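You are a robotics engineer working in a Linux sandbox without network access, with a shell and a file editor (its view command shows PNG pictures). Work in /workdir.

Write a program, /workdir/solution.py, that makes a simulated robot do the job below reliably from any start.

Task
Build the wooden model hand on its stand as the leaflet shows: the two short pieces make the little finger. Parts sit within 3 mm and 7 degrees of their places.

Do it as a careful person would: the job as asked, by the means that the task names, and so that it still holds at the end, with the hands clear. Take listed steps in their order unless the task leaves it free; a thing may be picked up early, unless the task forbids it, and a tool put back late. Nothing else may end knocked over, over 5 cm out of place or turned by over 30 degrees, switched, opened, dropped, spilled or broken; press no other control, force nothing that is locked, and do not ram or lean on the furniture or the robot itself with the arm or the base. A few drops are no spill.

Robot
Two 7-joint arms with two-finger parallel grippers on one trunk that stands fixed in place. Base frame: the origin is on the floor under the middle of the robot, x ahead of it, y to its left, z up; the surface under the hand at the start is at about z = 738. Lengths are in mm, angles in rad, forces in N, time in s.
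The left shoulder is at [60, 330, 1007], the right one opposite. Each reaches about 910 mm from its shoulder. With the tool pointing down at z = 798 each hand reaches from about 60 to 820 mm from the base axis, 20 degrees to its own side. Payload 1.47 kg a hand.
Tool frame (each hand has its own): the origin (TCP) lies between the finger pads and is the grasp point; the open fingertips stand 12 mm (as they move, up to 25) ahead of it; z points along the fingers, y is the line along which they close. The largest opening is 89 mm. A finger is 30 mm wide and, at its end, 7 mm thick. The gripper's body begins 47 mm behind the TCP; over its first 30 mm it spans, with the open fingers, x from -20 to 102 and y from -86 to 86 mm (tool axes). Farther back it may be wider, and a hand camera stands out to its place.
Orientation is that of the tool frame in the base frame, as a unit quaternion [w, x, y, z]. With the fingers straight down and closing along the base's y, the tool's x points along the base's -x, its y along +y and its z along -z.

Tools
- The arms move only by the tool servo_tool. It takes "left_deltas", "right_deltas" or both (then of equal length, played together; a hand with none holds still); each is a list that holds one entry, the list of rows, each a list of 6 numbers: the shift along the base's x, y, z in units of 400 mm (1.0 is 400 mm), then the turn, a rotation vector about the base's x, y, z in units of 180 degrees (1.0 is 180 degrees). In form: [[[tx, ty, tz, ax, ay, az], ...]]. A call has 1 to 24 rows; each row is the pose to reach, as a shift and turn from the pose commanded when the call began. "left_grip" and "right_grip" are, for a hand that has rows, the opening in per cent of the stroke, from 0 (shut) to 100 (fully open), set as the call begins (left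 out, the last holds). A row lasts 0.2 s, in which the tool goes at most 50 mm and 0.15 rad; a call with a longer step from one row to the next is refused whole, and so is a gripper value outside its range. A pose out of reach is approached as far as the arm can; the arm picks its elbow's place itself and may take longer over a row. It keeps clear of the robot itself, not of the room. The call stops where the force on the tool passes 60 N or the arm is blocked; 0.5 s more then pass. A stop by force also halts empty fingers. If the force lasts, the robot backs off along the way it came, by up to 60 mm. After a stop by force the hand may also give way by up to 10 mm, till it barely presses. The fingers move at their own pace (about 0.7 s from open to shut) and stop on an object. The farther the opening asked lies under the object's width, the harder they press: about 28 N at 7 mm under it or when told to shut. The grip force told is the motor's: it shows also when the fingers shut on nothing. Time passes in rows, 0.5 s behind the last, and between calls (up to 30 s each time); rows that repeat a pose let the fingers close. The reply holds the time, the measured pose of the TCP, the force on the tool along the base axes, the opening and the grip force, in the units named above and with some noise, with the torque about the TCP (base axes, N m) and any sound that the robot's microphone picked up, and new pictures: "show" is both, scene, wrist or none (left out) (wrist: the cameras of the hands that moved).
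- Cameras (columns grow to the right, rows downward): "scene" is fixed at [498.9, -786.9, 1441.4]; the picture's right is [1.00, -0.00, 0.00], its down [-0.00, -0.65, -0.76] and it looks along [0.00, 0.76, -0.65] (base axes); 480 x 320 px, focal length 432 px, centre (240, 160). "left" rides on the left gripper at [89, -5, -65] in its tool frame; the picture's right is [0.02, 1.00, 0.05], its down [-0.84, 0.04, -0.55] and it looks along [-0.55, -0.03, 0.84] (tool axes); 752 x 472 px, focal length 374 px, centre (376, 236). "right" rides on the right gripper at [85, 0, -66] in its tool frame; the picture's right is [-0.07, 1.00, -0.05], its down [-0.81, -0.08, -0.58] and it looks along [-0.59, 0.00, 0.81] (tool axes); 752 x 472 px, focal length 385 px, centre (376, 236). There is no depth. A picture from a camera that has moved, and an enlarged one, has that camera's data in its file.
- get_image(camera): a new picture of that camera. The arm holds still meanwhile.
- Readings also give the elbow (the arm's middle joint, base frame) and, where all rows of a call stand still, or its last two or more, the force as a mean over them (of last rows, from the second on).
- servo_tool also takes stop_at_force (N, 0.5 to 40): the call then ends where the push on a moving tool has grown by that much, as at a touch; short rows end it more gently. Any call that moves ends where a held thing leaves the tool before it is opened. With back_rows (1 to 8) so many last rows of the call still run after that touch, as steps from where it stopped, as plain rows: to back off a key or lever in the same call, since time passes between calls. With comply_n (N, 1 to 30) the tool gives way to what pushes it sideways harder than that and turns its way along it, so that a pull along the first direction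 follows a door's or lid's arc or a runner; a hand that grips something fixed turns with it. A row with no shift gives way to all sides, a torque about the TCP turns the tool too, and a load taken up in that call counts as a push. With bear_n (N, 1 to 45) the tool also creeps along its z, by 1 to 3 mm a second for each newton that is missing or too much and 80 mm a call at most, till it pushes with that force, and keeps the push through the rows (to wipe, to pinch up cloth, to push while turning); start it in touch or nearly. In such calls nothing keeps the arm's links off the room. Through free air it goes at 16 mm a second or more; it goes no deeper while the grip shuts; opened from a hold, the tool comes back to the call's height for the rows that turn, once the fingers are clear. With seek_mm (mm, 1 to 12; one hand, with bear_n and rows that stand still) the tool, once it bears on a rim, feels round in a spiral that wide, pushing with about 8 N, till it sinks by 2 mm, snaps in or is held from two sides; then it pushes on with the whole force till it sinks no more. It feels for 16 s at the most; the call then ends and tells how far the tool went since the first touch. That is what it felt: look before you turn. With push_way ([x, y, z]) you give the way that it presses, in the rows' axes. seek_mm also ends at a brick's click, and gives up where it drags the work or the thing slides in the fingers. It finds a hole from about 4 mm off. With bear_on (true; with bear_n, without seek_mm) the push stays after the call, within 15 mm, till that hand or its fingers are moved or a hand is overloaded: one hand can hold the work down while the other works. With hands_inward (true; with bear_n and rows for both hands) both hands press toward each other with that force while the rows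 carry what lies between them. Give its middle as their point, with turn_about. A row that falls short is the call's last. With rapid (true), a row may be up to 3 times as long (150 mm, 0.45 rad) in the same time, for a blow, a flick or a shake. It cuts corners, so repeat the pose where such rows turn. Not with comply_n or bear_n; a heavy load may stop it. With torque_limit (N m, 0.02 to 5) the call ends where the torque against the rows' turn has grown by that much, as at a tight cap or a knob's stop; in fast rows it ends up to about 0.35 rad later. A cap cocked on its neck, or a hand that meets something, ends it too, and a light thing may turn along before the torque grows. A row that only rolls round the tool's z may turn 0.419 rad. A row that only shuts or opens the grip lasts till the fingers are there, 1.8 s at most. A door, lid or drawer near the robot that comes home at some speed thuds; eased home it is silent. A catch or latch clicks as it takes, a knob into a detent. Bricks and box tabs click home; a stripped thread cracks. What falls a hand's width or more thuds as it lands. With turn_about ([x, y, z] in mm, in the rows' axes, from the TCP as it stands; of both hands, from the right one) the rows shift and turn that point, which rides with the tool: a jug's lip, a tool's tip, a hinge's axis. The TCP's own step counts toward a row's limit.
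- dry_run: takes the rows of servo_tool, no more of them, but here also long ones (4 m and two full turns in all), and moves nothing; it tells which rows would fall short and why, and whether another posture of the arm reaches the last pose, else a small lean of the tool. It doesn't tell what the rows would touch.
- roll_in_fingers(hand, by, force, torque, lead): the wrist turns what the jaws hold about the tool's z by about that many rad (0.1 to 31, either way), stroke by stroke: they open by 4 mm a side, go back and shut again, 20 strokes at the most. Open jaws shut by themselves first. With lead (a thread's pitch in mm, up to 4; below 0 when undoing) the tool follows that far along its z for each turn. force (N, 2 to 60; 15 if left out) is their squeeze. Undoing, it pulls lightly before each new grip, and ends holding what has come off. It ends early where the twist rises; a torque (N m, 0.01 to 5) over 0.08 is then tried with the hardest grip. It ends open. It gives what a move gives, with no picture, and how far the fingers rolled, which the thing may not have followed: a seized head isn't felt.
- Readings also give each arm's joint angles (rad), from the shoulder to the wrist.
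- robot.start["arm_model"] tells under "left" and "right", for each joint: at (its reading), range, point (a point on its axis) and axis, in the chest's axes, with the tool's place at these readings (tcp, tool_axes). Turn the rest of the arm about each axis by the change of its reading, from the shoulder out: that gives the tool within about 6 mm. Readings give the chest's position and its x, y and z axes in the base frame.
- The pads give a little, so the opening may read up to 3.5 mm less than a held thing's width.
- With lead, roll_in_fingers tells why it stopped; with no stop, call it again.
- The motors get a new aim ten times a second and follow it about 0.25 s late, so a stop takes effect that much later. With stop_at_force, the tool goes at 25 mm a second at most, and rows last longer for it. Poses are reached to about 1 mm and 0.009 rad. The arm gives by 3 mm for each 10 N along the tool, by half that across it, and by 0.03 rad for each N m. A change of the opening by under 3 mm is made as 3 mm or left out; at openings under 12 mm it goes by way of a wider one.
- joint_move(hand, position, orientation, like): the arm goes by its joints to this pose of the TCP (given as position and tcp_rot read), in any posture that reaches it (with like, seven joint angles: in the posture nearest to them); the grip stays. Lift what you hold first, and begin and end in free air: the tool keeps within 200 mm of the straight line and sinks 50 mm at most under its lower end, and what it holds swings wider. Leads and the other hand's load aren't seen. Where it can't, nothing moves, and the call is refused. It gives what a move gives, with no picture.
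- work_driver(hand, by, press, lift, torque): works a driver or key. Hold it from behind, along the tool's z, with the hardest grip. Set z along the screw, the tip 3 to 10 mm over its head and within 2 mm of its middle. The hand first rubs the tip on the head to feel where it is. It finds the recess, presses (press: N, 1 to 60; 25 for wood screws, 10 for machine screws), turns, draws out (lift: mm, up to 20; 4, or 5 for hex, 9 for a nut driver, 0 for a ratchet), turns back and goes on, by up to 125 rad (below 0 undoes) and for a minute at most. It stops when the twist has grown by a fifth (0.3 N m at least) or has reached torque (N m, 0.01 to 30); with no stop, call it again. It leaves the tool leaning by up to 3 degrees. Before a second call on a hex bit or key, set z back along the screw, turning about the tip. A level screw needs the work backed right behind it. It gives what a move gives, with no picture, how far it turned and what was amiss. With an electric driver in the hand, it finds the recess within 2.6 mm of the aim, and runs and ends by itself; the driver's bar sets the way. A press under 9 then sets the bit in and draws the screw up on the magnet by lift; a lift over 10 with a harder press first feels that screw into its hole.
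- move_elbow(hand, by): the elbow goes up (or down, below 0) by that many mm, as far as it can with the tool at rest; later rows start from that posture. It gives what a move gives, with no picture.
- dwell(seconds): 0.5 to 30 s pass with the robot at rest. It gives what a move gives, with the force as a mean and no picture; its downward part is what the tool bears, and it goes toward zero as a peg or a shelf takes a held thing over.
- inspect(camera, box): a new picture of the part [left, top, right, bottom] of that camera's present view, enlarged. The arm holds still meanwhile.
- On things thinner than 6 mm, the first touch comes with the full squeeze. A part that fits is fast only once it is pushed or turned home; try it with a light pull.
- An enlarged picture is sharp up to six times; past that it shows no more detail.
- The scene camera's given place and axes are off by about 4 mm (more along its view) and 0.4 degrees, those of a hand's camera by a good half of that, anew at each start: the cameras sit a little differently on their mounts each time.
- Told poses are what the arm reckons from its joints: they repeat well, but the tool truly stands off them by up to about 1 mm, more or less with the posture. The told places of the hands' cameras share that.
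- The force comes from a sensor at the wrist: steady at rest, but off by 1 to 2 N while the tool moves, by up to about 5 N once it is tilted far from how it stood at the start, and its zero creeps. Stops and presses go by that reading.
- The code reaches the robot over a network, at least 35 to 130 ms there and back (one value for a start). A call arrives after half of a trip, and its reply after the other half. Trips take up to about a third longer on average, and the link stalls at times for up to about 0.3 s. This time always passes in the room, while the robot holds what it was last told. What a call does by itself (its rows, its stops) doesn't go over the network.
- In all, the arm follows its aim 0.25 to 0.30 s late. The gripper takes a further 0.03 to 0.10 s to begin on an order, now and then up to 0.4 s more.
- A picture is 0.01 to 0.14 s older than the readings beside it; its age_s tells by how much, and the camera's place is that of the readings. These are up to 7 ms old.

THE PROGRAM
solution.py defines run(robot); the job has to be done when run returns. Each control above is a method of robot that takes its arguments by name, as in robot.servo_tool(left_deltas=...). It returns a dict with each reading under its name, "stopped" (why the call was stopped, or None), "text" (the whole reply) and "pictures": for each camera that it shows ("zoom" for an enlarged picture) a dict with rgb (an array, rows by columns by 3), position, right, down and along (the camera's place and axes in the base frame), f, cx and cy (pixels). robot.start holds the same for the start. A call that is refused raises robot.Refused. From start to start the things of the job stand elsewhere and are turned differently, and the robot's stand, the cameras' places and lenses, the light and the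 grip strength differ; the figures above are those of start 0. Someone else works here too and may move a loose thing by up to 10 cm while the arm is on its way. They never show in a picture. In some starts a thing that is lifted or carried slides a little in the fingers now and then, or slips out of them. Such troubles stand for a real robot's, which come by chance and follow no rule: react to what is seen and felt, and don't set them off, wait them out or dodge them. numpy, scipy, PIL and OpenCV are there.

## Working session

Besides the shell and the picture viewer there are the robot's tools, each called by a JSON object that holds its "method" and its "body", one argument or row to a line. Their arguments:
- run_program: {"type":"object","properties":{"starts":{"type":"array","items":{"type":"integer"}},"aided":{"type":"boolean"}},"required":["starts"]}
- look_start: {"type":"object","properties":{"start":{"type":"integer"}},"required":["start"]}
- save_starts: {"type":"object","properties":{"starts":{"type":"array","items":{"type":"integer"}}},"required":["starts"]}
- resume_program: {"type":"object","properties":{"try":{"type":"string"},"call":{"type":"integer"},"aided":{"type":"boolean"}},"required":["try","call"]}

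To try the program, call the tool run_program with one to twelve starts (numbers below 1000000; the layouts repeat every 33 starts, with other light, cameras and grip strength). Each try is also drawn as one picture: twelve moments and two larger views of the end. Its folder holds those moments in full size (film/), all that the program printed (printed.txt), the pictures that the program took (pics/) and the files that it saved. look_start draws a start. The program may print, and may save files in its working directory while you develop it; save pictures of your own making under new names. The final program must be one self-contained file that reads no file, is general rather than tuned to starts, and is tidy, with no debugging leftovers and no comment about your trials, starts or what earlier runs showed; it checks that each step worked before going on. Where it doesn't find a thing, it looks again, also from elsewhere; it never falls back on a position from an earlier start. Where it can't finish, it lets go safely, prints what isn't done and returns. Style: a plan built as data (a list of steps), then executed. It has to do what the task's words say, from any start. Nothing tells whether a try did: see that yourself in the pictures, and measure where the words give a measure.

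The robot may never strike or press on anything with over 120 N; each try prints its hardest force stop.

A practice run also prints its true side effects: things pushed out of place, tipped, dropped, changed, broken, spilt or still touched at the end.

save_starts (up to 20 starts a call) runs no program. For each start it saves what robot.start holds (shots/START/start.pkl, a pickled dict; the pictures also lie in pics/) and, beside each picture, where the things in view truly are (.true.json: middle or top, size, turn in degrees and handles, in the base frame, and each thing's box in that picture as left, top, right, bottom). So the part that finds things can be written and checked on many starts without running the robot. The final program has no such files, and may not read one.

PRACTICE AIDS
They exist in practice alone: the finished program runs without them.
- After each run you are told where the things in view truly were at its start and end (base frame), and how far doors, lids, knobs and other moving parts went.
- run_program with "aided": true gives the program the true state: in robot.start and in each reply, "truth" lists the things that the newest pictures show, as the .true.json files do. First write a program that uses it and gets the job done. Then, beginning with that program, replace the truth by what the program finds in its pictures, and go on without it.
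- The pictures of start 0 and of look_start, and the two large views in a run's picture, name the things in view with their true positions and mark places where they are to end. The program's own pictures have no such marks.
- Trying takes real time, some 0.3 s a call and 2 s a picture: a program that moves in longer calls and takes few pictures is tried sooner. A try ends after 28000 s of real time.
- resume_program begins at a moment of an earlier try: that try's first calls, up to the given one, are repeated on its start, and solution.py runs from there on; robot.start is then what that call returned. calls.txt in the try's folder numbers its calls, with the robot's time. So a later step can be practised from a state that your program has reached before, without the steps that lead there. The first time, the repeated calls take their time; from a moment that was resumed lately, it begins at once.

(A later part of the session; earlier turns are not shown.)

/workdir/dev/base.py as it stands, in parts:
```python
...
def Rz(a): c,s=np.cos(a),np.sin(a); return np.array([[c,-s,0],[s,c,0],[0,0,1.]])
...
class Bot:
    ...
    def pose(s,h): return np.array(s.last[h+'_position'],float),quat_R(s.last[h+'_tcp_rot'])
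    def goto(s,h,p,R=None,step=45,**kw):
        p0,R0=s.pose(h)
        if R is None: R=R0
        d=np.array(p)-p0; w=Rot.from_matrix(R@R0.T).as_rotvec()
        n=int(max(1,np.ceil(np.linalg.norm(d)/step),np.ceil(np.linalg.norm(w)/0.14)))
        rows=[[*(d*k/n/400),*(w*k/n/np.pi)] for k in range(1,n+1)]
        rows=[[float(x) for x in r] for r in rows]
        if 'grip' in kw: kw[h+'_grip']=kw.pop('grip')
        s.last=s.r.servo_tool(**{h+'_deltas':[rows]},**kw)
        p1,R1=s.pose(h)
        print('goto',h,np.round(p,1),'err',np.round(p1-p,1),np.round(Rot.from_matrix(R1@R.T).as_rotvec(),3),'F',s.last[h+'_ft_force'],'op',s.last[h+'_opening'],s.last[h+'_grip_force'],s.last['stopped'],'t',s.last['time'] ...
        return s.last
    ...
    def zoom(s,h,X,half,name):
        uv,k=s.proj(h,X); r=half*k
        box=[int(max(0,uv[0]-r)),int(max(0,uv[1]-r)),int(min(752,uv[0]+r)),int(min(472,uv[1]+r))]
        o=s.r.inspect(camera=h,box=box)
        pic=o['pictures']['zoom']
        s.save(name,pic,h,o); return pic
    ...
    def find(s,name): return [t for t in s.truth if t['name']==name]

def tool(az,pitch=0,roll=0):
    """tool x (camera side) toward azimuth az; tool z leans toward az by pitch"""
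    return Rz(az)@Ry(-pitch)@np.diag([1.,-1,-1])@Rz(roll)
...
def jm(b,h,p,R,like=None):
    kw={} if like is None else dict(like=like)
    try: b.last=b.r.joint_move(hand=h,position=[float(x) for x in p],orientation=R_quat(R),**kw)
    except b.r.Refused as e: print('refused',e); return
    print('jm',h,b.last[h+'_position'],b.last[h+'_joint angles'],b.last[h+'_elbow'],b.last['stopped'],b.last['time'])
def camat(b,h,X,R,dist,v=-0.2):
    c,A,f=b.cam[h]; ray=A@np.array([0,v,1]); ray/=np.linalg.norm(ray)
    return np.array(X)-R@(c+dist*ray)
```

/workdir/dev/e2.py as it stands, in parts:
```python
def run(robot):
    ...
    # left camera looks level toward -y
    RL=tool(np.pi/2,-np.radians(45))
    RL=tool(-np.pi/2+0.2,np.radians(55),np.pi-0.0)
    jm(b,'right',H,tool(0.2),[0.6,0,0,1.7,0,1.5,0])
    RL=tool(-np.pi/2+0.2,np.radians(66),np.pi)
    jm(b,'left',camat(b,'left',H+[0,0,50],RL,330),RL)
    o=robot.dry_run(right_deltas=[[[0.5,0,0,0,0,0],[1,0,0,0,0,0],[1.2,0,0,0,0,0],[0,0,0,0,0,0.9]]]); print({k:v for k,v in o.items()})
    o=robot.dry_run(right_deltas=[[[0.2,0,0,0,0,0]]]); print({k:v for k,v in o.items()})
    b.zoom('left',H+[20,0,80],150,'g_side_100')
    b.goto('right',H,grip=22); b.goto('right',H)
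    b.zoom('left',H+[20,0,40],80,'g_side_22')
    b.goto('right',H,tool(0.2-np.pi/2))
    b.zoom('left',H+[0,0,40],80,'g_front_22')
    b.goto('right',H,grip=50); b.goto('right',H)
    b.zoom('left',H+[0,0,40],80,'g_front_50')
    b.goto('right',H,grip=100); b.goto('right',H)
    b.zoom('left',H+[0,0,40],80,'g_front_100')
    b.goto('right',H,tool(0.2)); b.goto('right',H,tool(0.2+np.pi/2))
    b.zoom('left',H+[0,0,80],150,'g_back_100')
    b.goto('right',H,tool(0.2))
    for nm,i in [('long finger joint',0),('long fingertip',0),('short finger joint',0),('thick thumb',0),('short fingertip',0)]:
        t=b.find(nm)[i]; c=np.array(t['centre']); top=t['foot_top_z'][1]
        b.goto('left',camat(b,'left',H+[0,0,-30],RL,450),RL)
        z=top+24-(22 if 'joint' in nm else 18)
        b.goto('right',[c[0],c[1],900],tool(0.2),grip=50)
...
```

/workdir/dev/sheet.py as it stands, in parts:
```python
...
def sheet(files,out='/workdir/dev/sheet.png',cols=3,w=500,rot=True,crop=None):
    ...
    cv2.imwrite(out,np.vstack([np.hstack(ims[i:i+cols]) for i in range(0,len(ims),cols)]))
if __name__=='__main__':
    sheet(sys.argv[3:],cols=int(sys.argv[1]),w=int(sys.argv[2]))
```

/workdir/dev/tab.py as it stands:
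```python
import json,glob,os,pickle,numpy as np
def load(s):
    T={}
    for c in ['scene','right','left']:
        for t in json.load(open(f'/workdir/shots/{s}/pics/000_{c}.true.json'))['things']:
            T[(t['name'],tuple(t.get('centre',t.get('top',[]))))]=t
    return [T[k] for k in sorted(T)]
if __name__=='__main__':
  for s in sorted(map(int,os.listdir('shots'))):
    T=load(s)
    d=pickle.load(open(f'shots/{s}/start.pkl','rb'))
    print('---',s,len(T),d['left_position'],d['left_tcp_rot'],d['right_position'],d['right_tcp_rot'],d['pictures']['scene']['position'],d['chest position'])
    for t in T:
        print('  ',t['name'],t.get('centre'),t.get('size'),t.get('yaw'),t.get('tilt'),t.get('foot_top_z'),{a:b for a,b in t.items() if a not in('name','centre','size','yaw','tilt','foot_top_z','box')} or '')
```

```bash
cd /workdir; d=$(ls -d runs/* | tail -1); echo $d; cut -c1-200 $d/printed.txt | head -27; cat > dev/pk.py <<'E'
import pickle,glob,numpy as np,cv2
def pk(run,name): return pickle.load(open(glob.glob(f'/workdir/runs/{run:03d}_*')[0]+f'/{name}.pkl','rb'))
def im(run,name): return np.ascontiguousarray(pk(run,name)['pic']['rgb'][...,::-1])
E
cd dev; python3 -c "
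from pk import *; from sheet import sheet
sheet([im(6,n) for n in ['palm_side','palm_edge','palm_under','palm_own','stand0','stand2']],cols=3,w=560,crop=(96,0,656,472))"
```

```text
runs/006_start0
jm right [400.2, -100.1, 999.8] [0.571, -0.222, 0.021, 2.18, 0.007, 1.178, 0.389] [49.1, -335.9, 1304.2] None 4.0
jm left [330.3, 350.2, 1050.3] [-0.054, -0.726, -0.016, 2.417, -0.007, 1.445, -0.269] [-95.1, 322.0, 1261.0] None 7.3
step [0, 0, 0] [400.3, -100.2, 999.6] [-0.002, 0.995, 0.1, 0.002]
step [0, 0, 0] [400.3, -100.2, 999.6] [-0.002, 0.995, 0.1, 0.002]
step [0, 0, 0] [400.3, -100.2, 999.6] [-0.002, 0.995, 0.1, 0.002]
[ 482.9  -84.1 1065.2] [-0.5712 -0.1151 -0.8126] [ 0.1344 -0.9898  0.0457] ['stopped', 'text', 'taken', 'truth', 'pictures']
[ 482.9  -84.1 1065.2] [-0.5712 -0.1151 -0.8126] [ 0.1344 -0.9898  0.0457] ['stopped', 'text', 'taken', 'truth', 'pictures']
[ 482.9  -84.1 1065.2] [-0.5712 -0.1151 -0.8126] [ 0.1344 -0.9898  0.0458] ['stopped', 'text', 'taken', 'truth', 'pictures']
[400.3, -100.2, 999.6] [-0.002, 0.995, 0.1, 0.002]
[400.3, -100.2, 999.6] [-0.002, 0.995, 0.1, 0.002]
step [0.5, 0, 0] [400.3, -100.2, 999.6] [-0.002, 0.995, 0.1, 0.002]
step [0.5, 0, 0] [401.2, -100.1, 999.7] [-0.002, 0.995, 0.1, 0.002]
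step [0.5, 0, 0] [401.1, -100.1, 999.7] [-0.002, 0.995, 0.1, 0.002]
step [0.5, 0, 0] [402.1, -100.2, 999.6] [-0.002, 0.995, 0.1, 0.002]
step [0, 0, -5] [402.3, -100.2, 995.1] [-0.002, 0.995, 0.1, 0.002]
step [0, 0, -5] [402.0, -99.9, 990.0] [-0.002, 0.995, 0.1, 0.002]
step [0, 0, -5] [402.1, -100.2, 985.3] [-0.002, 0.995, 0.1, 0.002]
step [0, 0, -5] [402.2, -100.1, 979.8] [-0.002, 0.995, 0.1, 0.001]
step [0, 0, 5] [402.1, -100.0, 984.8] [-0.002, 0.995, 0.1, 0.002]
step [0, 0, 5] [402.0, -100.1, 990.3] [-0.002, 0.995, 0.1, 0.002]
step [0, 0, 5] [401.9, -100.2, 995.3] [-0.002, 0.995, 0.1, 0.002]
step [0, 0, 5] [402.0, -100.0, 1000.1] [-0.002, 0.995, 0.1, 0.002]
step [0, 0, -40] [402.1, -100.1, 960.3] [-0.002, 0.995, 0.1, 0.002]
step [0, 0, 40] [401.9, -100.2, 1000.2] [-0.001, 0.995, 0.1, 0.0]
step [0, 0, -40] [402.0, -99.9, 960.1] [-0.001, 0.995, 0.1, -0.001]
step [0, 0, 40] [401.8, -100.0, 1000.1] [-0.001, 0.995, 0.1, 0.0]
goto right [ 561.5 -194.7  953.8] err [ 0.4 -0.1 -0.3] [-0.004  0.004  0.002] F [0.4, -0.1, 0.4] op 88.7 0.1 None t 29.1
```

View /workdir/dev/sheet.png

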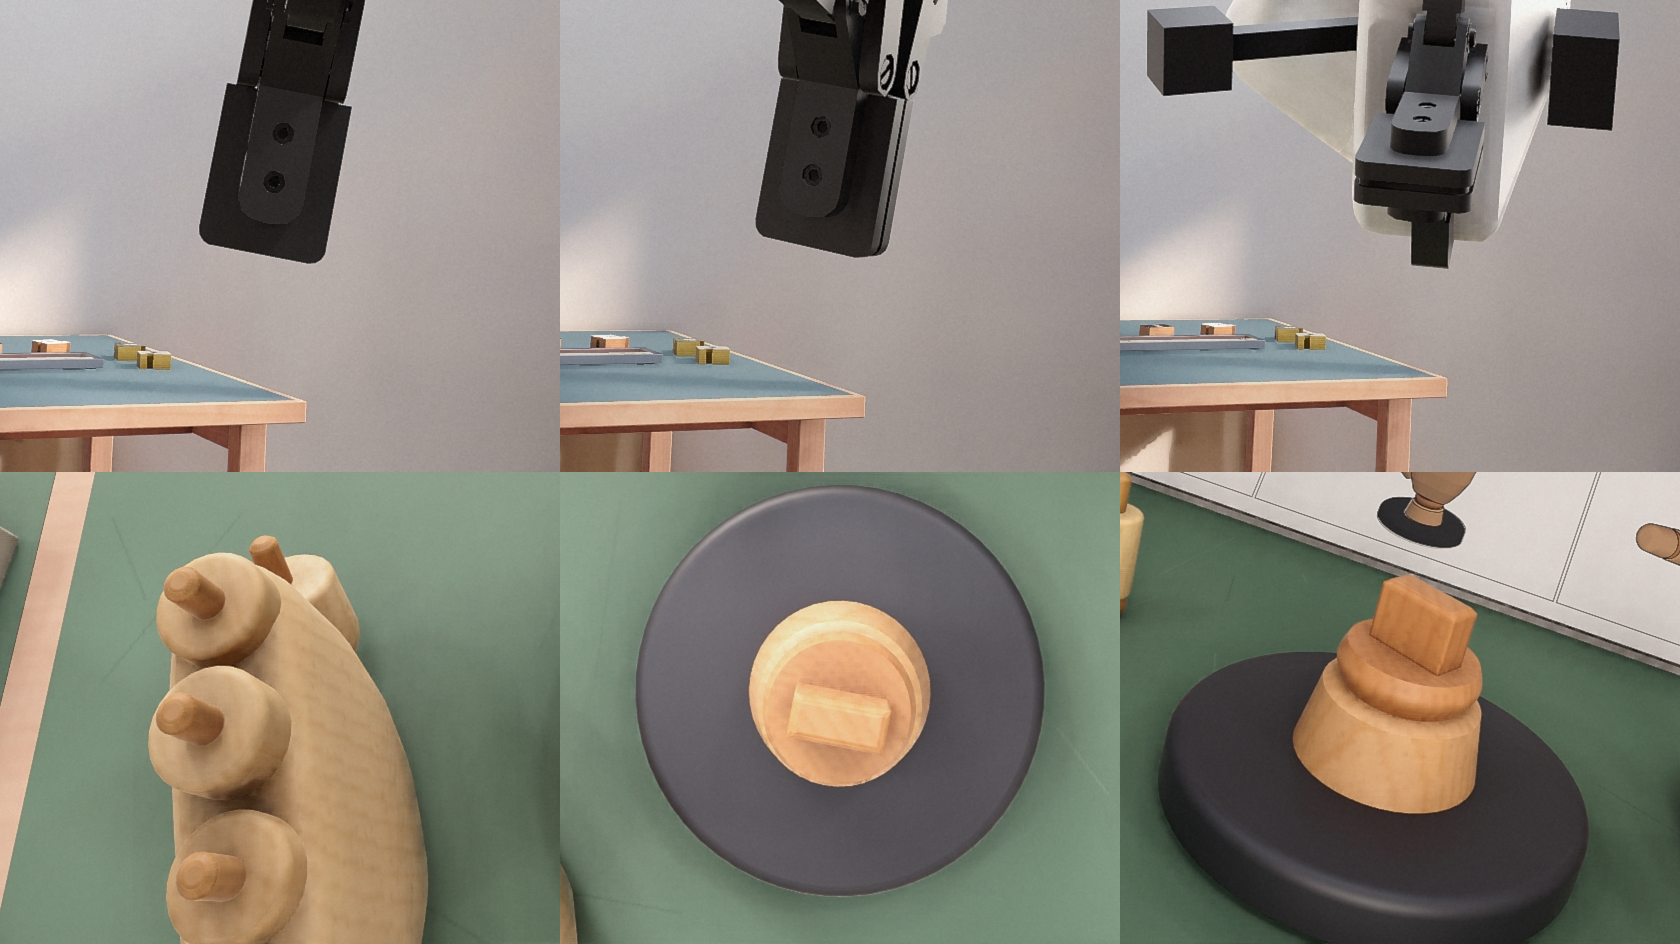

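```bash
cd /workdir; sed -i "s/s.last\['stopped'\],'t',s.last\['time'\])/s.last['stopped'],'q',s.last[h+'_joint angles'])/" dev/base.py
cat > dev/e4.py <<'E'
def run(robot):
    b=Bot(robot)
    H=np.array([400,-100,1000.])
    jm(b,'right',H,tool(0.2),[0.6,0,0,1.7,0,1.5,0])
    jm(b,'left',[330,350,1050],tool(-0.2),[0,0,0,1.7,0,1.5,0])
    st=b.find('wrist stand')[0]['centre']; pa=b.find('wooden palm')[0]['centre']
    b.goto('right',[500,-200,960],tool(0.3))
    a=np.radians(46); c=np.array(pa)+Rz(a)@[12,0,0]; c[2]=738+68
    R=tool(a,0.15)
    b.goto('right',c+[0,0,80],R,grip=70); b.goto('right',c,stop_at_force=8); b.goto('right',c,grip=0); b.zoom('right',c+[0,0,-15],70,'palm_own')
    b.goto('right',c+[0,0,130],step=15); b.goto('right',H+[0,0,30],tool(0.2,0.15))
    RL=tool(-np.pi/2+0.2,np.radians(76),np.pi); X=H+[0,0,12]
    jm(b,'left',camat(b,'left',X,RL,450),RL)
    b.zoom('left',X,60,'palm_side')
    o=b.goto('right',H+[0,0,30],tool(0.2+np.pi/2,0.15)); print(o['text'][-300:]); b.zoom('left',X,60,'palm_edge')
    b.goto('right',H+[0,0,30],tool(0.2,0.15))
    o=b.goto('right',H+[0,0,30],tool(0.2-np.pi/2,0.15)); print(o['text'][-300:]); b.zoom('left',X,60,'palm_edge2')
    b.goto('right',H+[0,0,30],tool(0.2,0.15))
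    R2=Rot.from_rotvec(1.4*np.array([np.cos(0.2),np.sin(0.2),0])).as_matrix()@tool(0.2,0.15)
    b.goto('right',H+[0,0,30],R2); b.zoom('left',X+[0,40,10],60,'palm_under')
    b.goto('right',H+[0,0,30],tool(0.2,0.15))
    b.goto('right',c+[0,0,130],R); b.zoom('right',c+[0,0,115],70,'palm_own2');b.goto('right',c+[0,0,-3],stop_at_force=5);b.goto('right',c,grip=70); b.goto('right',c+[0,0,130],R)
    jm(b,'left',[330,450,1050],tool(0.2),[0,0,0,1.7,0,1.5,0])
    rng=np.random.default_rng(0); L=[]
    for i in range(30):
        if i%3==0: jm(b,'right',[450,-250,1050],tool(0.2,0.3),[0.2,0,0,1.7,0,1.5,0])
        q0=b.last['right_joint angles']; p0=b.pose('right')
        p=rng.uniform([400,-450,1000],[650,0,1080]); R=tool(rng.uniform(-1.2,1.8),rng.uniform(0,0.9))
        o=b.goto('right',p,R); L.append((q0,p0,p,R,o['right_joint angles'],b.pose('right'),o['right_elbow'],o['text']))
    pickle.dump((robot.start['arm_model'],L),open('moves.pkl','wb'))
    print('\n'*3000)
E
cat dev/base.py dev/e4.py > solution.py
```

```text
(no output)
```

{"method": "run_program", "body": {
  "starts": [0],
  "aided": true
}}

```text
start 0: the program ran to its end; ended at 149 s after 66 calls; force stops 0; side effects: none; picture: runs/007_start0/film.png
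truly, at the start (base frame, mm): wrist stand middle [641.0, -176.0, 770.0], turned 92.0 degrees; wooden palm middle [710.0, -268.0, 788.0], turned 46.0 degrees; long finger joint middle [393.0, -69.0, 762.0], turned -94.0 degrees; long fingertip middle [478.0, -163.0, 764.0], turned -6.0 degrees; long finger joint middle [473.0, 99.0, 762.0], turned 154.0 degrees; long fingertip middle [585.0, 161.0, 764.0], turned 152.0 degrees; long finger joint middle [637.0, -52.0, 762.0], turned 53.0 degrees; long fingertip middle [585.0, 16.0, 776.0], turned -32.0 degrees; short finger joint middle [466.0, -107.0, 756.0], turned 127.0 degrees; short fingertip middle [431.0, 66.0, 757.0], turned -150.0 degrees; thick thumb middle [536.0, -39.0, 780.0], turned 70.0 degrees; peg board middle [516.0, 6.0, 748.0], turned -69.0 degrees
truly, at the end (base frame, mm): wrist stand middle [641.0, -176.0, 770.0], turned 92.0 degrees; wooden palm middle [710.0, -268.0, 788.0], turned 46.0 degrees; long finger joint middle [393.0, -69.0, 762.0], turned -94.0 degrees; long fingertip middle [478.0, -163.0, 764.0], turned -6.0 degrees; long finger joint middle [473.0, 99.0, 762.0], turned 154.0 degrees; long fingertip middle [585.0, 161.0, 764.0], turned 152.0 degrees; long finger joint middle [637.0, -52.0, 762.0], turned 53.0 degrees; long fingertip middle [585.0, 16.0, 776.0], turned -32.0 degrees; short finger joint middle [466.0, -107.0, 756.0], turned 127.0 degrees; short fingertip middle [431.0, 66.0, 757.0], turned -150.0 degrees; thick thumb middle [536.0, -39.0, 780.0], turned 70.0 degrees; grooved post middle [736.0, -408.0, 820.0], turned -64.0 degrees; grooved post middle [792.0, -380.0, 820.0], turned -64.0 degrees; peep sight middle [702.0, -547.0, 760.0], turned 22.0 degrees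; post holder middle [792.0, -380.0, 748.0], turned -64.0 degrees; sight stem middle [848.0, -353.0, 769.0], turned -64.0 degrees
```

```bash
cd /workdir; d=$(ls -d runs/* | tail -1); echo $d; cut -c1-220 $d/printed.txt | head -9; cd dev; python3 -c "
from pk import *; from sheet import sheet
sheet([im(7,n) for n in ['palm_side','palm_edge','palm_edge2','palm_under','palm_own','palm_own2']],cols=3,w=560,crop=(96,0,656,472))"
```

```text
runs/007_start0
jm right [400.3, -100.0, 1000.1] [0.574, -0.215, 0.019, 2.171, 0.003, 1.187, 0.389] [50.1, -334.9, 1304.2] None 4.0
jm left [330.4, 350.0, 1049.9] [-0.056, -0.724, -0.012, 2.417, -0.007, 1.447, -0.262] [-95.1, 322.0, 1261.0] None 7.3
goto right [ 500 -200  960] err [-0.3 -0.7 -0.5] [ 0.006  0.001 -0.007] F [0.2, 0.0, -0.1] op 88.7 0.1 None q [0.44, -0.028, -0.155, 2.094, 0.0, 1.075, -0.009]
goto right [ 718.3 -259.4  886. ] err [0.4 1.2 1.7] [-0.    -0.007  0.   ] F [0.2, -0.1, -0.1] op 62.0 0.0 None q [0.159, 0.646, -0.11, 1.398, 0.197, 0.991, -0.829]
goto right [ 718.3 -259.4  806. ] err [-0.3 -0.3 -0.7] [0.001 0.002 0.001] F [0.1, 0.0, -0.2] op 62.0 0.0 None q [0.147, 0.75, -0.086, 1.468, 0.215, 0.819, -0.855]
goto right [ 718.3 -259.4  806. ] err [-0.2 -0.   0.3] [0. 0. 0.] F [0.3, 0.0, 1.5] op 31.9 27.7 None q [0.147, 0.749, -0.087, 1.468, 0.215, 0.82, -0.855]
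goto right [ 718.3 -259.4  936. ] err [-0.3 -0.5 -1.1] [ 0.     0.    -0.003] F [-0.2, -0.2, -1.2] op 31.9 27.6 None q [0.141, 0.606, -0.094, 1.325, 0.173, 1.103, -0.806]
goto right [ 400. -100. 1030.] err [ 0.1  0.7 -0.3] [ 0.001 -0.001  0.003] F [0.1, 0.0, -1.0] op 31.9 27.5 None q [0.522, -0.339, 0.093, 2.238, -0.033, 1.103, 0.421]
jm left [352.3, 257.6, 1019.1] [-0.335, -0.431, -0.258, 2.705, 1.065, 1.618, 0.819] [-16.0, 317.9, 1294.0] None 24.1
```

View /workdir/dev/sheet.png

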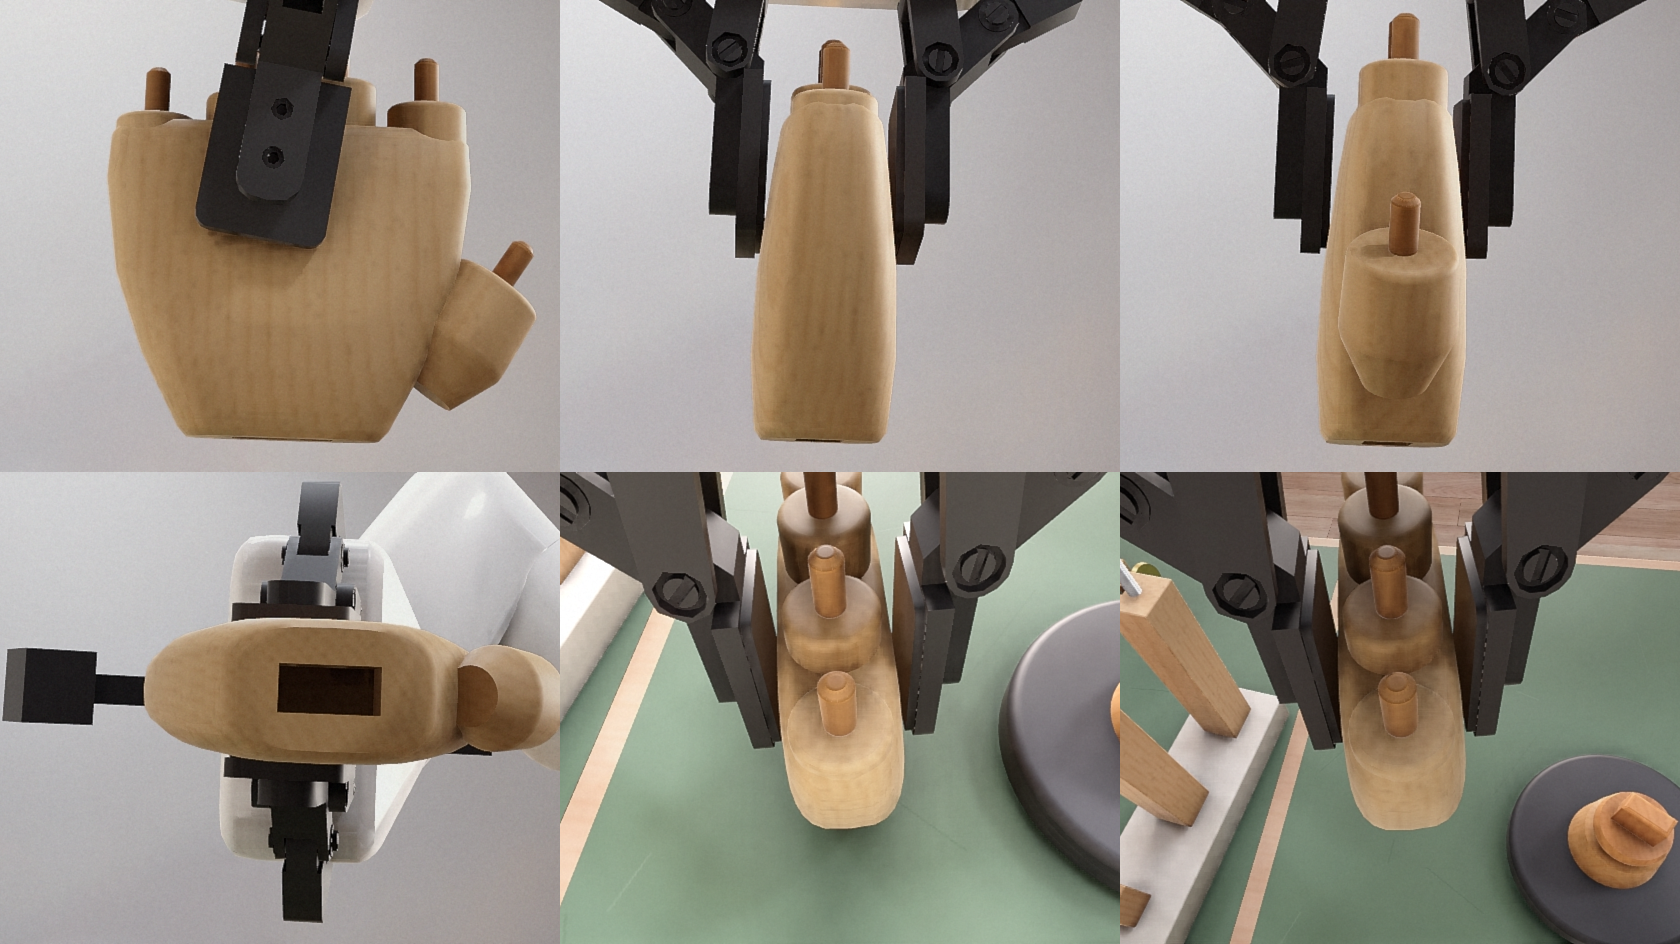

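```bash
cd /workdir/dev; cat > col.py <<'E'
import numpy as np,cv2,pickle,json,os
from tab import load
def proj(p,X):
    d=np.array(X,float)-p['position']; z=d@p['along']
    return np.stack([p['cx']+p['f']*(d@p['right'])/z,p['cy']+p['f']*(d@p['down'])/z],-1)
can=np.full((700,1500,3),255,np.uint8)
def dot(c,k,off=0,ref=(0,0)):
    c=c.astype(float)+4; a=np.log(c[0]/c[1])-ref[0]; b=np.log(c[1]/c[2])-ref[1]
    p=(int(off+400+a*450),int(480-b*400)); col=tuple(int(x) for x in c[::-1]-4)
    cv2.circle(can,p,4,col,-1); cv2.circle(can,p,5,k,1)
for s in sorted(map(int,os.listdir('../shots'))):
    d=pickle.load(open(f'../shots/{s}/start.pkl','rb'))
    for cam,p in d['pictures'].items():
        T=json.load(open(f'../shots/{s}/pics/000_{cam}.true.json'))['things']; im=cv2.blur(p['rgb'],(3,3))
        for t in T:
            n=t['name']
            if 'finger' in n or 'thumb' in n or 'palm' in n: L=[(t['centre'],(0,0,255))]
            elif 'stand' in n: L=[(np.array(t['centre'])+[0,0,20],(255,0,255)),(np.array(t['centre'])+[-40,0,-20],(0,0,0)),(np.array(t['centre'])+[-80,-30,-30],(0,160,0))]
            elif 'peg b' in n: L=[(t['centre'],(255,0,0))]
            else: continue
            for X,k in L:
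                u,v=proj(p,X).astype(int)
                if 0<=u<im.shape[1] and 0<=v<im.shape[0]: dot(im[v,u],k)
for a in np.arange(-.8,.81,.2): cv2.line(can,(int(400+a*450),0),(int(400+a*450),700),(200,200,200) if abs(a)>.01 else 0)
for a in np.arange(-.4,1.21,.2): cv2.line(can,(0,int(480-a*400)),(750,int(480-a*400)),(200,200,200) if abs(a)>.01 else 0)
cv2.imwrite('sheet.png',can[:,:760])
E
python3 col.py
cat > ik0.py <<'E'
import numpy as np,pickle
from scipy.spatial.transform import Rotation as Rot
np.set_printoptions(precision=2,suppress=True,linewidth=200)
M,L=pickle.load(open('/workdir/runs/007_start0/moves.pkl','rb')); m=M['right']
def fk(q):
    R=np.eye(3);t=np.array([0,0,1007.]);P=[];A=[]
    for i in range(7):
        p=np.array(m['point'][i]);a=np.array(m['axis'][i]);a/=np.linalg.norm(a)
        P.append(R@p+t);A.append(R@a)
        r=Rot.from_rotvec(a*(q[i]-m['at'][i])).as_matrix(); t=t+R@(p-r@p);R=R@r
    return R@m['tcp']+t,R@np.array(m['tool_axes']).T,np.array(P),np.array(A)
for q0,p0,p,R,q1,p1,el,txt in L:
    q=np.array(q0); w=Rot.from_matrix(R@p0[1].T).as_rotvec()
    for k in np.linspace(0,1,40):
        pt=p0[0]+(p-p0[0])*k;Rt=Rot.from_rotvec(w*k).as_matrix()@p0[1]
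        for _ in range(3):
            x,Rx,P,A=fk(q);J=np.vstack([np.cross(A,x-P).T/300,A.T]);e=np.r_[(pt-x)/300,Rot.from_matrix(Rt@Rx.T).as_rotvec()]
            q+=J.T@np.linalg.solve(J@J.T+1e-4*np.eye(6),e)
    print(np.array(q1),q-q1,fk(q1)[0]-p1[0],round(np.linalg.norm(p1[0]-p),1))
E
python3 ik0.py
```

```text
[-1.42 -0.87  1.42  2.14  0.24  0.86  1.09] [-0.   -0.01 -0.    0.    0.02  0.   -0.02] [-0.37  0.39 -0.48] 0.5
[-0.23 -0.07  0.52  2.21  0.69  0.21 -0.75] [-0.05 -0.    0.05  0.    0.03  0.   -0.02] [-0.24  0.12  0.1 ] 0.8
[-1.69 -0.39  1.49  1.95 -0.21  0.84  1.08] [ 0.    0.1   0.03 -0.01 -0.12  0.03  0.08] [-0.24 -0.23 -0.18] 1.3
[-0.69 -0.68  1.16  2.1   0.41  1.07  0.61] [-0.01 -0.01 -0.   -0.    0.01  0.01 -0.01] [-0.55  0.69 -0.57] 0.9
[-0.19 -0.66 -0.23  2.49  0.4   1.08 -1.28] [-0.   -0.    0.    0.    0.01 -0.   -0.  ] [-0.21 -0.24  0.08] 0.8
[ 0.03 -0.19  0.55  2.11  0.4   0.66 -0.51] [-0.02 -0.01  0.02  0.01  0.01 -0.01 -0.01] [ 0.34 -0.67  0.33] 2.0
[-0.34 -0.06  0.3   2.08  0.53  0.92 -1.29] [-0.03 -0.    0.03  0.   -0.    0.    0.  ] [-0.17 -0.21 -0.05] 0.9
[-0.27 -0.21  0.3   1.99  0.39  1.37 -1.66] [-0.01  0.01  0.01 -0.01  0.    0.01 -0.  ] [-0.14 -0.06 -0.33] 1.2
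[-0.68 -0.32  0.69  2.17  0.18  0.87  0.12] [ 0.04  0.01 -0.03  0.   -0.02 -0.    0.02] [ 0.08 -0.02  0.55] 1.5
[-1.58 -0.64  1.5   1.99  0.05  0.74  0.97] [ 0.01 -0.04 -0.02  0.01  0.04 -0.01 -0.03] [0.05 0.89 0.09] 1.9
[-1.77 -0.4   1.62  1.73  0.17  1.2   0.87] [-0.02 -0.    0.01 -0.01  0.    0.01 -0.  ] [ 0.29 -0.   -0.01] 1.1
[-0.86 -0.58  0.83  2.1   0.4   1.42  0.36] [-0.01 -0.    0.01 -0.    0.01  0.   -0.01] [-0.12 -0.39 -0.56] 0.6
[-0.48 -0.29  0.31  2.27  0.32  0.96 -0.87] [-0.03  0.    0.02 -0.    0.01  0.01 -0.01] [ 0.31 -0.11  0.8 ] 1.4
[-0.52  0.02  0.46  1.73 -0.01  1.29  0.05] [-0.01  0.    0.01 -0.   -0.01  0.    0.  ] [-0.11 -0.4   0.28] 0.3
[-0.28  0.28  0.76  1.67  0.25  1.1  -1.31] [ 0.04  0.   -0.04 -0.01  0.01  0.01 -0.01] [ 0.28 -0.67  0.18] 1.8
[-0.16 -0.08  0.3   1.85  0.45  1.35 -1.61] [-0.04 -0.    0.04  0.    0.    0.   -0.  ] [0.04 0.44 0.22] 0.7
[-0.19  0.07  0.27  1.83  0.35  1.1  -1.22] [-0.   -0.    0.01  0.   -0.   -0.    0.  ] [ 0.01 -0.17 -0.2 ] 1.3
[-0.07  0.24  0.79  1.64 -0.84  1.41  1.74] [ 0.04 -0.01 -0.05  0.    0.02 -0.01 -0.01] [ 0.24  0.22 -0.18] 1.5
[-0.13  0.39  0.52  1.75  0.86  0.77 -1.63] [-0.03  0.01  0.04 -0.   -0.03 -0.01  0.02] [-0.69  0.25 -0.73] 0.6
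[-0.56  0.48  0.27  1.24  0.59  1.61 -1.81] [-0.01 -0.    0.    0.01  0.   -0.01 -0.01] [ 0.28 -0.29  0.1 ] 1.4
[-0.45 -0.05  0.28  1.83  0.26  1.4  -1.78] [-0.01  0.    0.01 -0.   -0.    0.01  0.  ] [ 0.41 -0.32  0.1 ] 1.0
[-1.25 -0.83  1.27  1.98  0.23  1.13  1.06] [-0.   -0.02 -0.   -0.    0.02  0.01 -0.02] [-0.02 -0.35 -0.22] 0.7
[-1.5  -0.7   1.25  2.14  0.16  0.81  0.88] [-0.    0.    0.   -0.   -0.    0.01  0.01] [0.36 0.41 0.27] 0.3
[-0.38  0.46  1.15  1.64 -0.4   1.28 -0.49] [-0.01  0.    0.01  0.   -0.    0.    0.  ] [-0.21 -0.14 -0.15] 0.7
[-0.45 -0.38  0.48  2.12  0.3   1.17 -0.56] [-0.01 -0.01  0.01 -0.    0.01  0.    0.  ] [-0.35 -0.03 -0.6 ] 1.9
[-1.02 -0.5   1.5   1.88  0.26  1.24  1.25] [ 0.01  0.02  0.    0.01 -0.02 -0.01  0.  ] [ 0.25 -0.42  0.19] 0.9
[-0.59 -0.16  0.77  1.96  0.22  1.06 -0.39] [-0.04 -0.01  0.03  0.    0.01 -0.   -0.  ] [ 0.11  0.23 -0.54] 0.8
[-0.13  0.02  0.51  1.83  0.33  1.22 -1.4 ] [-0.04 -0.    0.04  0.    0.01 -0.   -0.  ] [-0.03  0.24 -0.45] 1.2
[-0.56 -0.09  0.97  1.88 -0.29  1.19  1.27] [ 0.03 -0.   -0.03  0.    0.   -0.   -0.01] [-0.14 -0.   -0.5 ] 1.0
[-0.36 -0.11  0.16  2.19  0.5   0.37 -0.64] [-0.01  0.    0.01 -0.    0.    0.    0.  ] [-0.26  0.05 -0.03] 0.9
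```

View /workdir/dev/sheet.png

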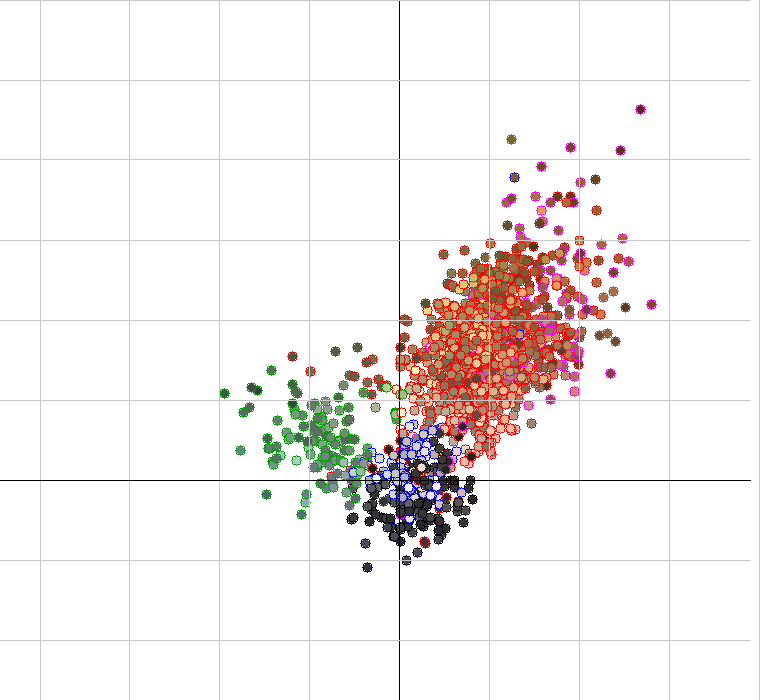

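```bash
cd /workdir/dev; cat > rect.py <<'E'
from pk import *; from base import *; from sheet import sheet
def proj(p,X):
    d=np.array(X,float)-p['position']; z=d@p['along']
    return np.stack([p['cx']+p['f']*(d@p['right'])/z,p['cy']+p['f']*(d@p['down'])/z],-1)
def rect(p,O,ex,ez,xr,zr,k,g=5):
    xs=np.arange(xr[0],xr[1],1/k); zs=np.arange(zr[1],zr[0],-1/k)
    X=O+xs[None,:,None]*ex+zs[:,None,None]*ez; uv=(proj(p,X)-.5).astype(np.float32)
    raw=cv2.remap(p['rgb'][...,::-1].copy(),uv[...,0],uv[...,1],cv2.INTER_CUBIC); o=raw.copy()
    for x in range(xr[0],xr[1]):
        if x%g==0: cv2.line(o,(int((x-xr[0])*k),0),(int((x-xr[0])*k),9999),(255,0,0) if x%(2*g) else (0,0,255))
    for z in range(zr[0],zr[1]):
        if z%g==0: cv2.line(o,(0,int((zr[1]-z)*k)),(9999,int((zr[1]-z)*k)),(255,0,0) if z%(2*g) else (0,0,255))
    o=cv2.addWeighted(o,.3,raw,.7,0)
    for x in range(xr[0],xr[1]):
        if x%(2*g)==0: cv2.putText(o,str(x),(int((x-xr[0])*k),12),0,.4,(0,0,255))
    for z in range(zr[0],zr[1]):
        if z%(2*g)==0: cv2.putText(o,str(z),(0,int((zr[1]-z)*k)),0,.4,(0,0,255))
    return o,raw,xs,zs
if __name__=='__main__':
    s=1.064; H=np.array([400,-100,1000.]); ex=Rz(.2)[:,0]; ez=np.array([0,0,1.])
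    a,raw,xs,zs=rect(pk(7,'palm_side')['pic'],H+[0,0,30-68],ex*s,ez*s,(-66,46),(-5,100),8)
    b,raw2,xs2,_=rect(pk(7,'palm_edge')['pic'],H+[0,0,30-68],ex*s,ez*s,(-22,22),(-5,100),8)
    for r,x in((raw,xs),(raw2,xs2)):
        r=r.astype(float); w=(1.3*r[...,2]-.3*r[...,1]-r[...,0])/(r.sum(2)+60)>.1
        print([(int(z),float(x[w[i]].min()),float(x[w[i]].max())) for i,z in enumerate(zs) if z%4==0 and w[i].any()])
    c=rect(pk(5,'g_side_100')['pic'],H,ex,ez,(-70,110),(-30,190),3.82,10)[0][:840]
    cv2.imwrite('sheet.png',np.hstack([a,b,c]))
    L=[rect(pk(5,n)['pic'],H,ex,ez,r,(-30,90),5,5)[0] for n,r in(('g_side_22',(-25,25)),('g_front_22',(-20,70)),('g_front_50',(-30,80)),('g_front_100',(-50,90)))]
    cv2.imwrite('sheet2.png',np.hstack(L))
E
python3 rect.py
```

```text
[(88, -39.25, 10.5), (84, -39.25, 32.375), (80, -42.25, 32.375), (76, -44.625, 32.375), (72, -44.75, 38.875), (68, -45.625, 39.75), (64, -45.75, 40.0), (60, -46.0, 40.25), (56, -45.75, 39.875), (52, -45.125, 39.25), (48, -44.625, 38.625), (44, -62.375, 38.0), (40, -60.0, 37.375), (36, -57.25, 36.625), (32, -61.125, 35.125), (28, -62.125, 33.5), (24, -59.75, 32.0), (20, -57.375, 30.5), (16, -54.875, 28.5), (12, -50.0, 26.375), (8, -43.125, 24.0), (4, -28.875, 21.75), (0, -25.625, 18.75)]
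[(100, 19.25, 19.25), (92, -1.75, 4.375), (88, -2.125, 4.875), (84, -2.125, 5.0), (80, -8.0, 11.125), (76, -14.0, 11.375), (72, -14.125, 13.125), (68, -15.875, 13.875), (64, -16.0, 14.5), (60, -16.25, 15.125), (56, -16.375, 15.5), (52, -16.125, 16.0), (48, -20.875, 18.25), (44, -19.875, 21.875), (40, -12.0, 17.375), (36, -12.125, 17.625), (32, -12.625, 17.875), (28, -13.0, 18.0), (24, -13.5, 18.125), (20, -14.125, 18.25), (16, -14.375, 18.125), (12, -14.0, 17.75), (8, -13.75, 17.375), (4, -13.25, 17.125), (0, -11.375, 15.375)]
```

View /workdir/dev/sheet.png

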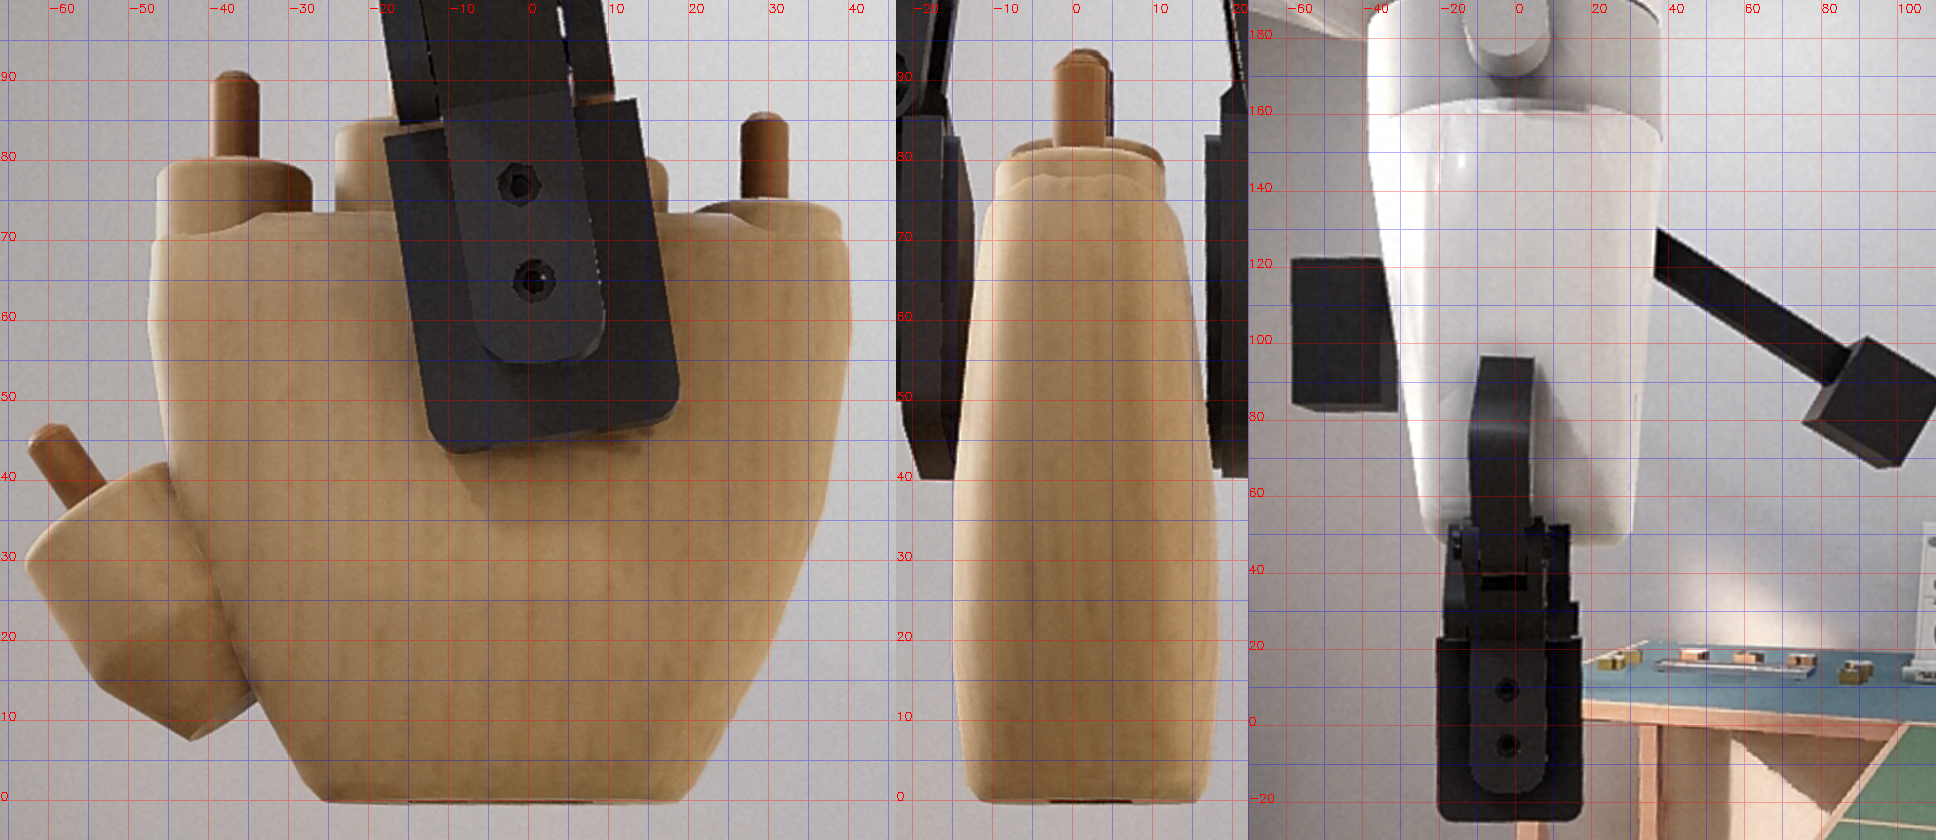

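View /workdir/dev/sheet2.png

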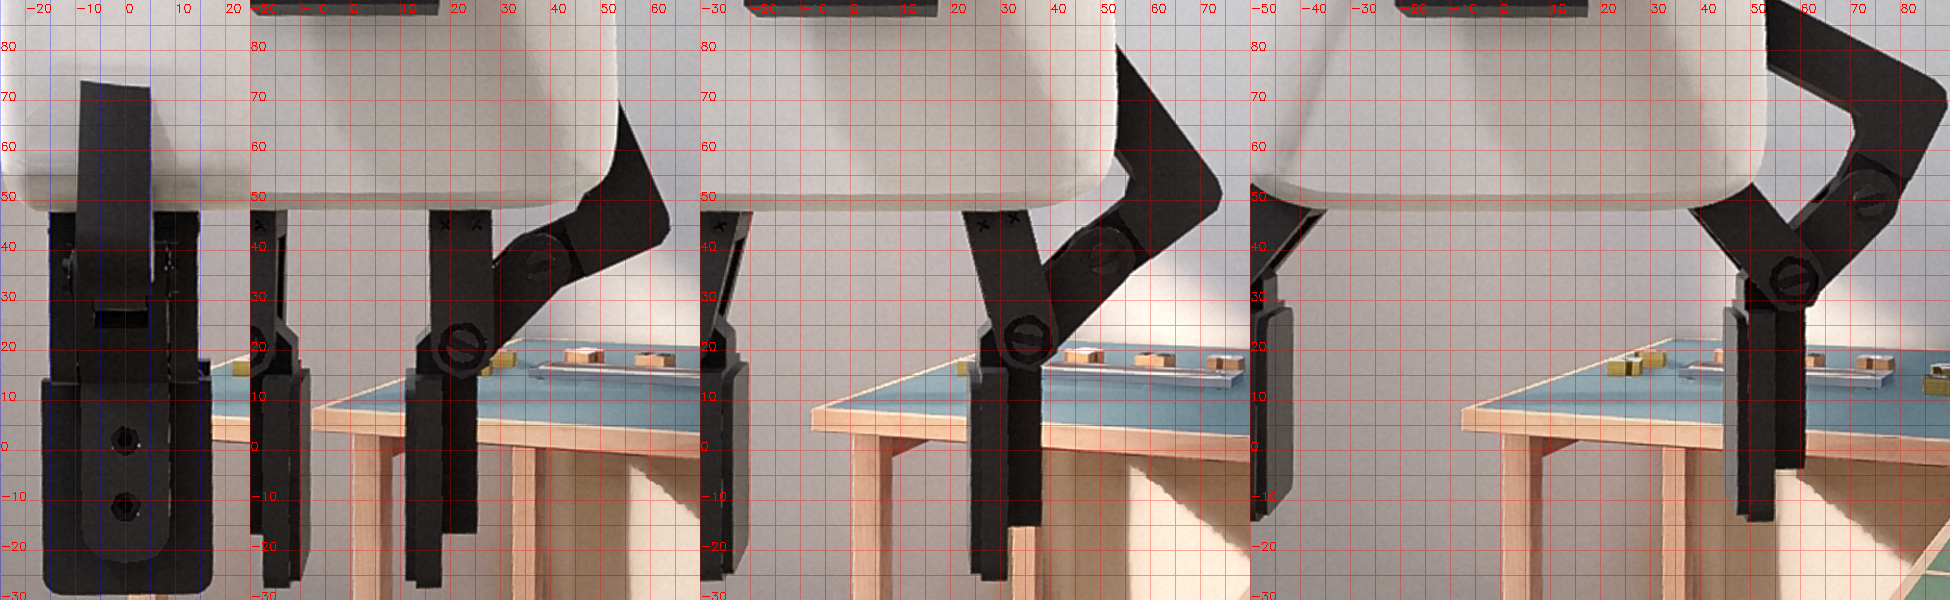

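```bash
cd /workdir/dev; cat > rect2.py <<'E'
from rect import *
from tab import load
s=1.064; H=np.array([400,-100,1000.]); ex=Rz(.2)[:,0]; ez=np.array([0,0,1.])
C={'long_finger_joint':(393,-69,738,787),'long_fingertip':(478,-163,738,790),'short_finger_joint':(466,-107,738,775),'thick_thumb':(536,-39,750,810),'short_fingertip':(431,66,738,776)}
A=[];B=[]
for n,c in C.items():
    z=c[3]+24-(22 if 'joint' in n else 18)
    A.append(rect(pk(5,n+'_side')['pic'],H+[0,0,c[2]-z],ex*s,ez*s,(-15,15),(-3,45),9)[0])
    p=pk(6,n+'2')['pic']; d=np.array(c[:3])-p['position']; e=np.cross(d,ez); e/=np.linalg.norm(e)
    B.append(rect(p,np.array(c[:3],float),e*s,ez*s,(-15,15),(-5,61),9)[0])
p=pk(6,'stand2')['pic']; c=np.array([641,-176,737.5]); e=np.cross(c-p['position'],ez); e/=np.linalg.norm(e); print(p['position']-c)
S=rect(p,c,e*s,ez*s,(-30,30),(-42,72),9)[0]
cv2.imwrite('sheet.png',np.hstack([np.vstack([np.hstack(A),np.hstack(B)]),S]))
E
python3 rect2.py
```

```text
[-215.8 -135.9  168.6]
```

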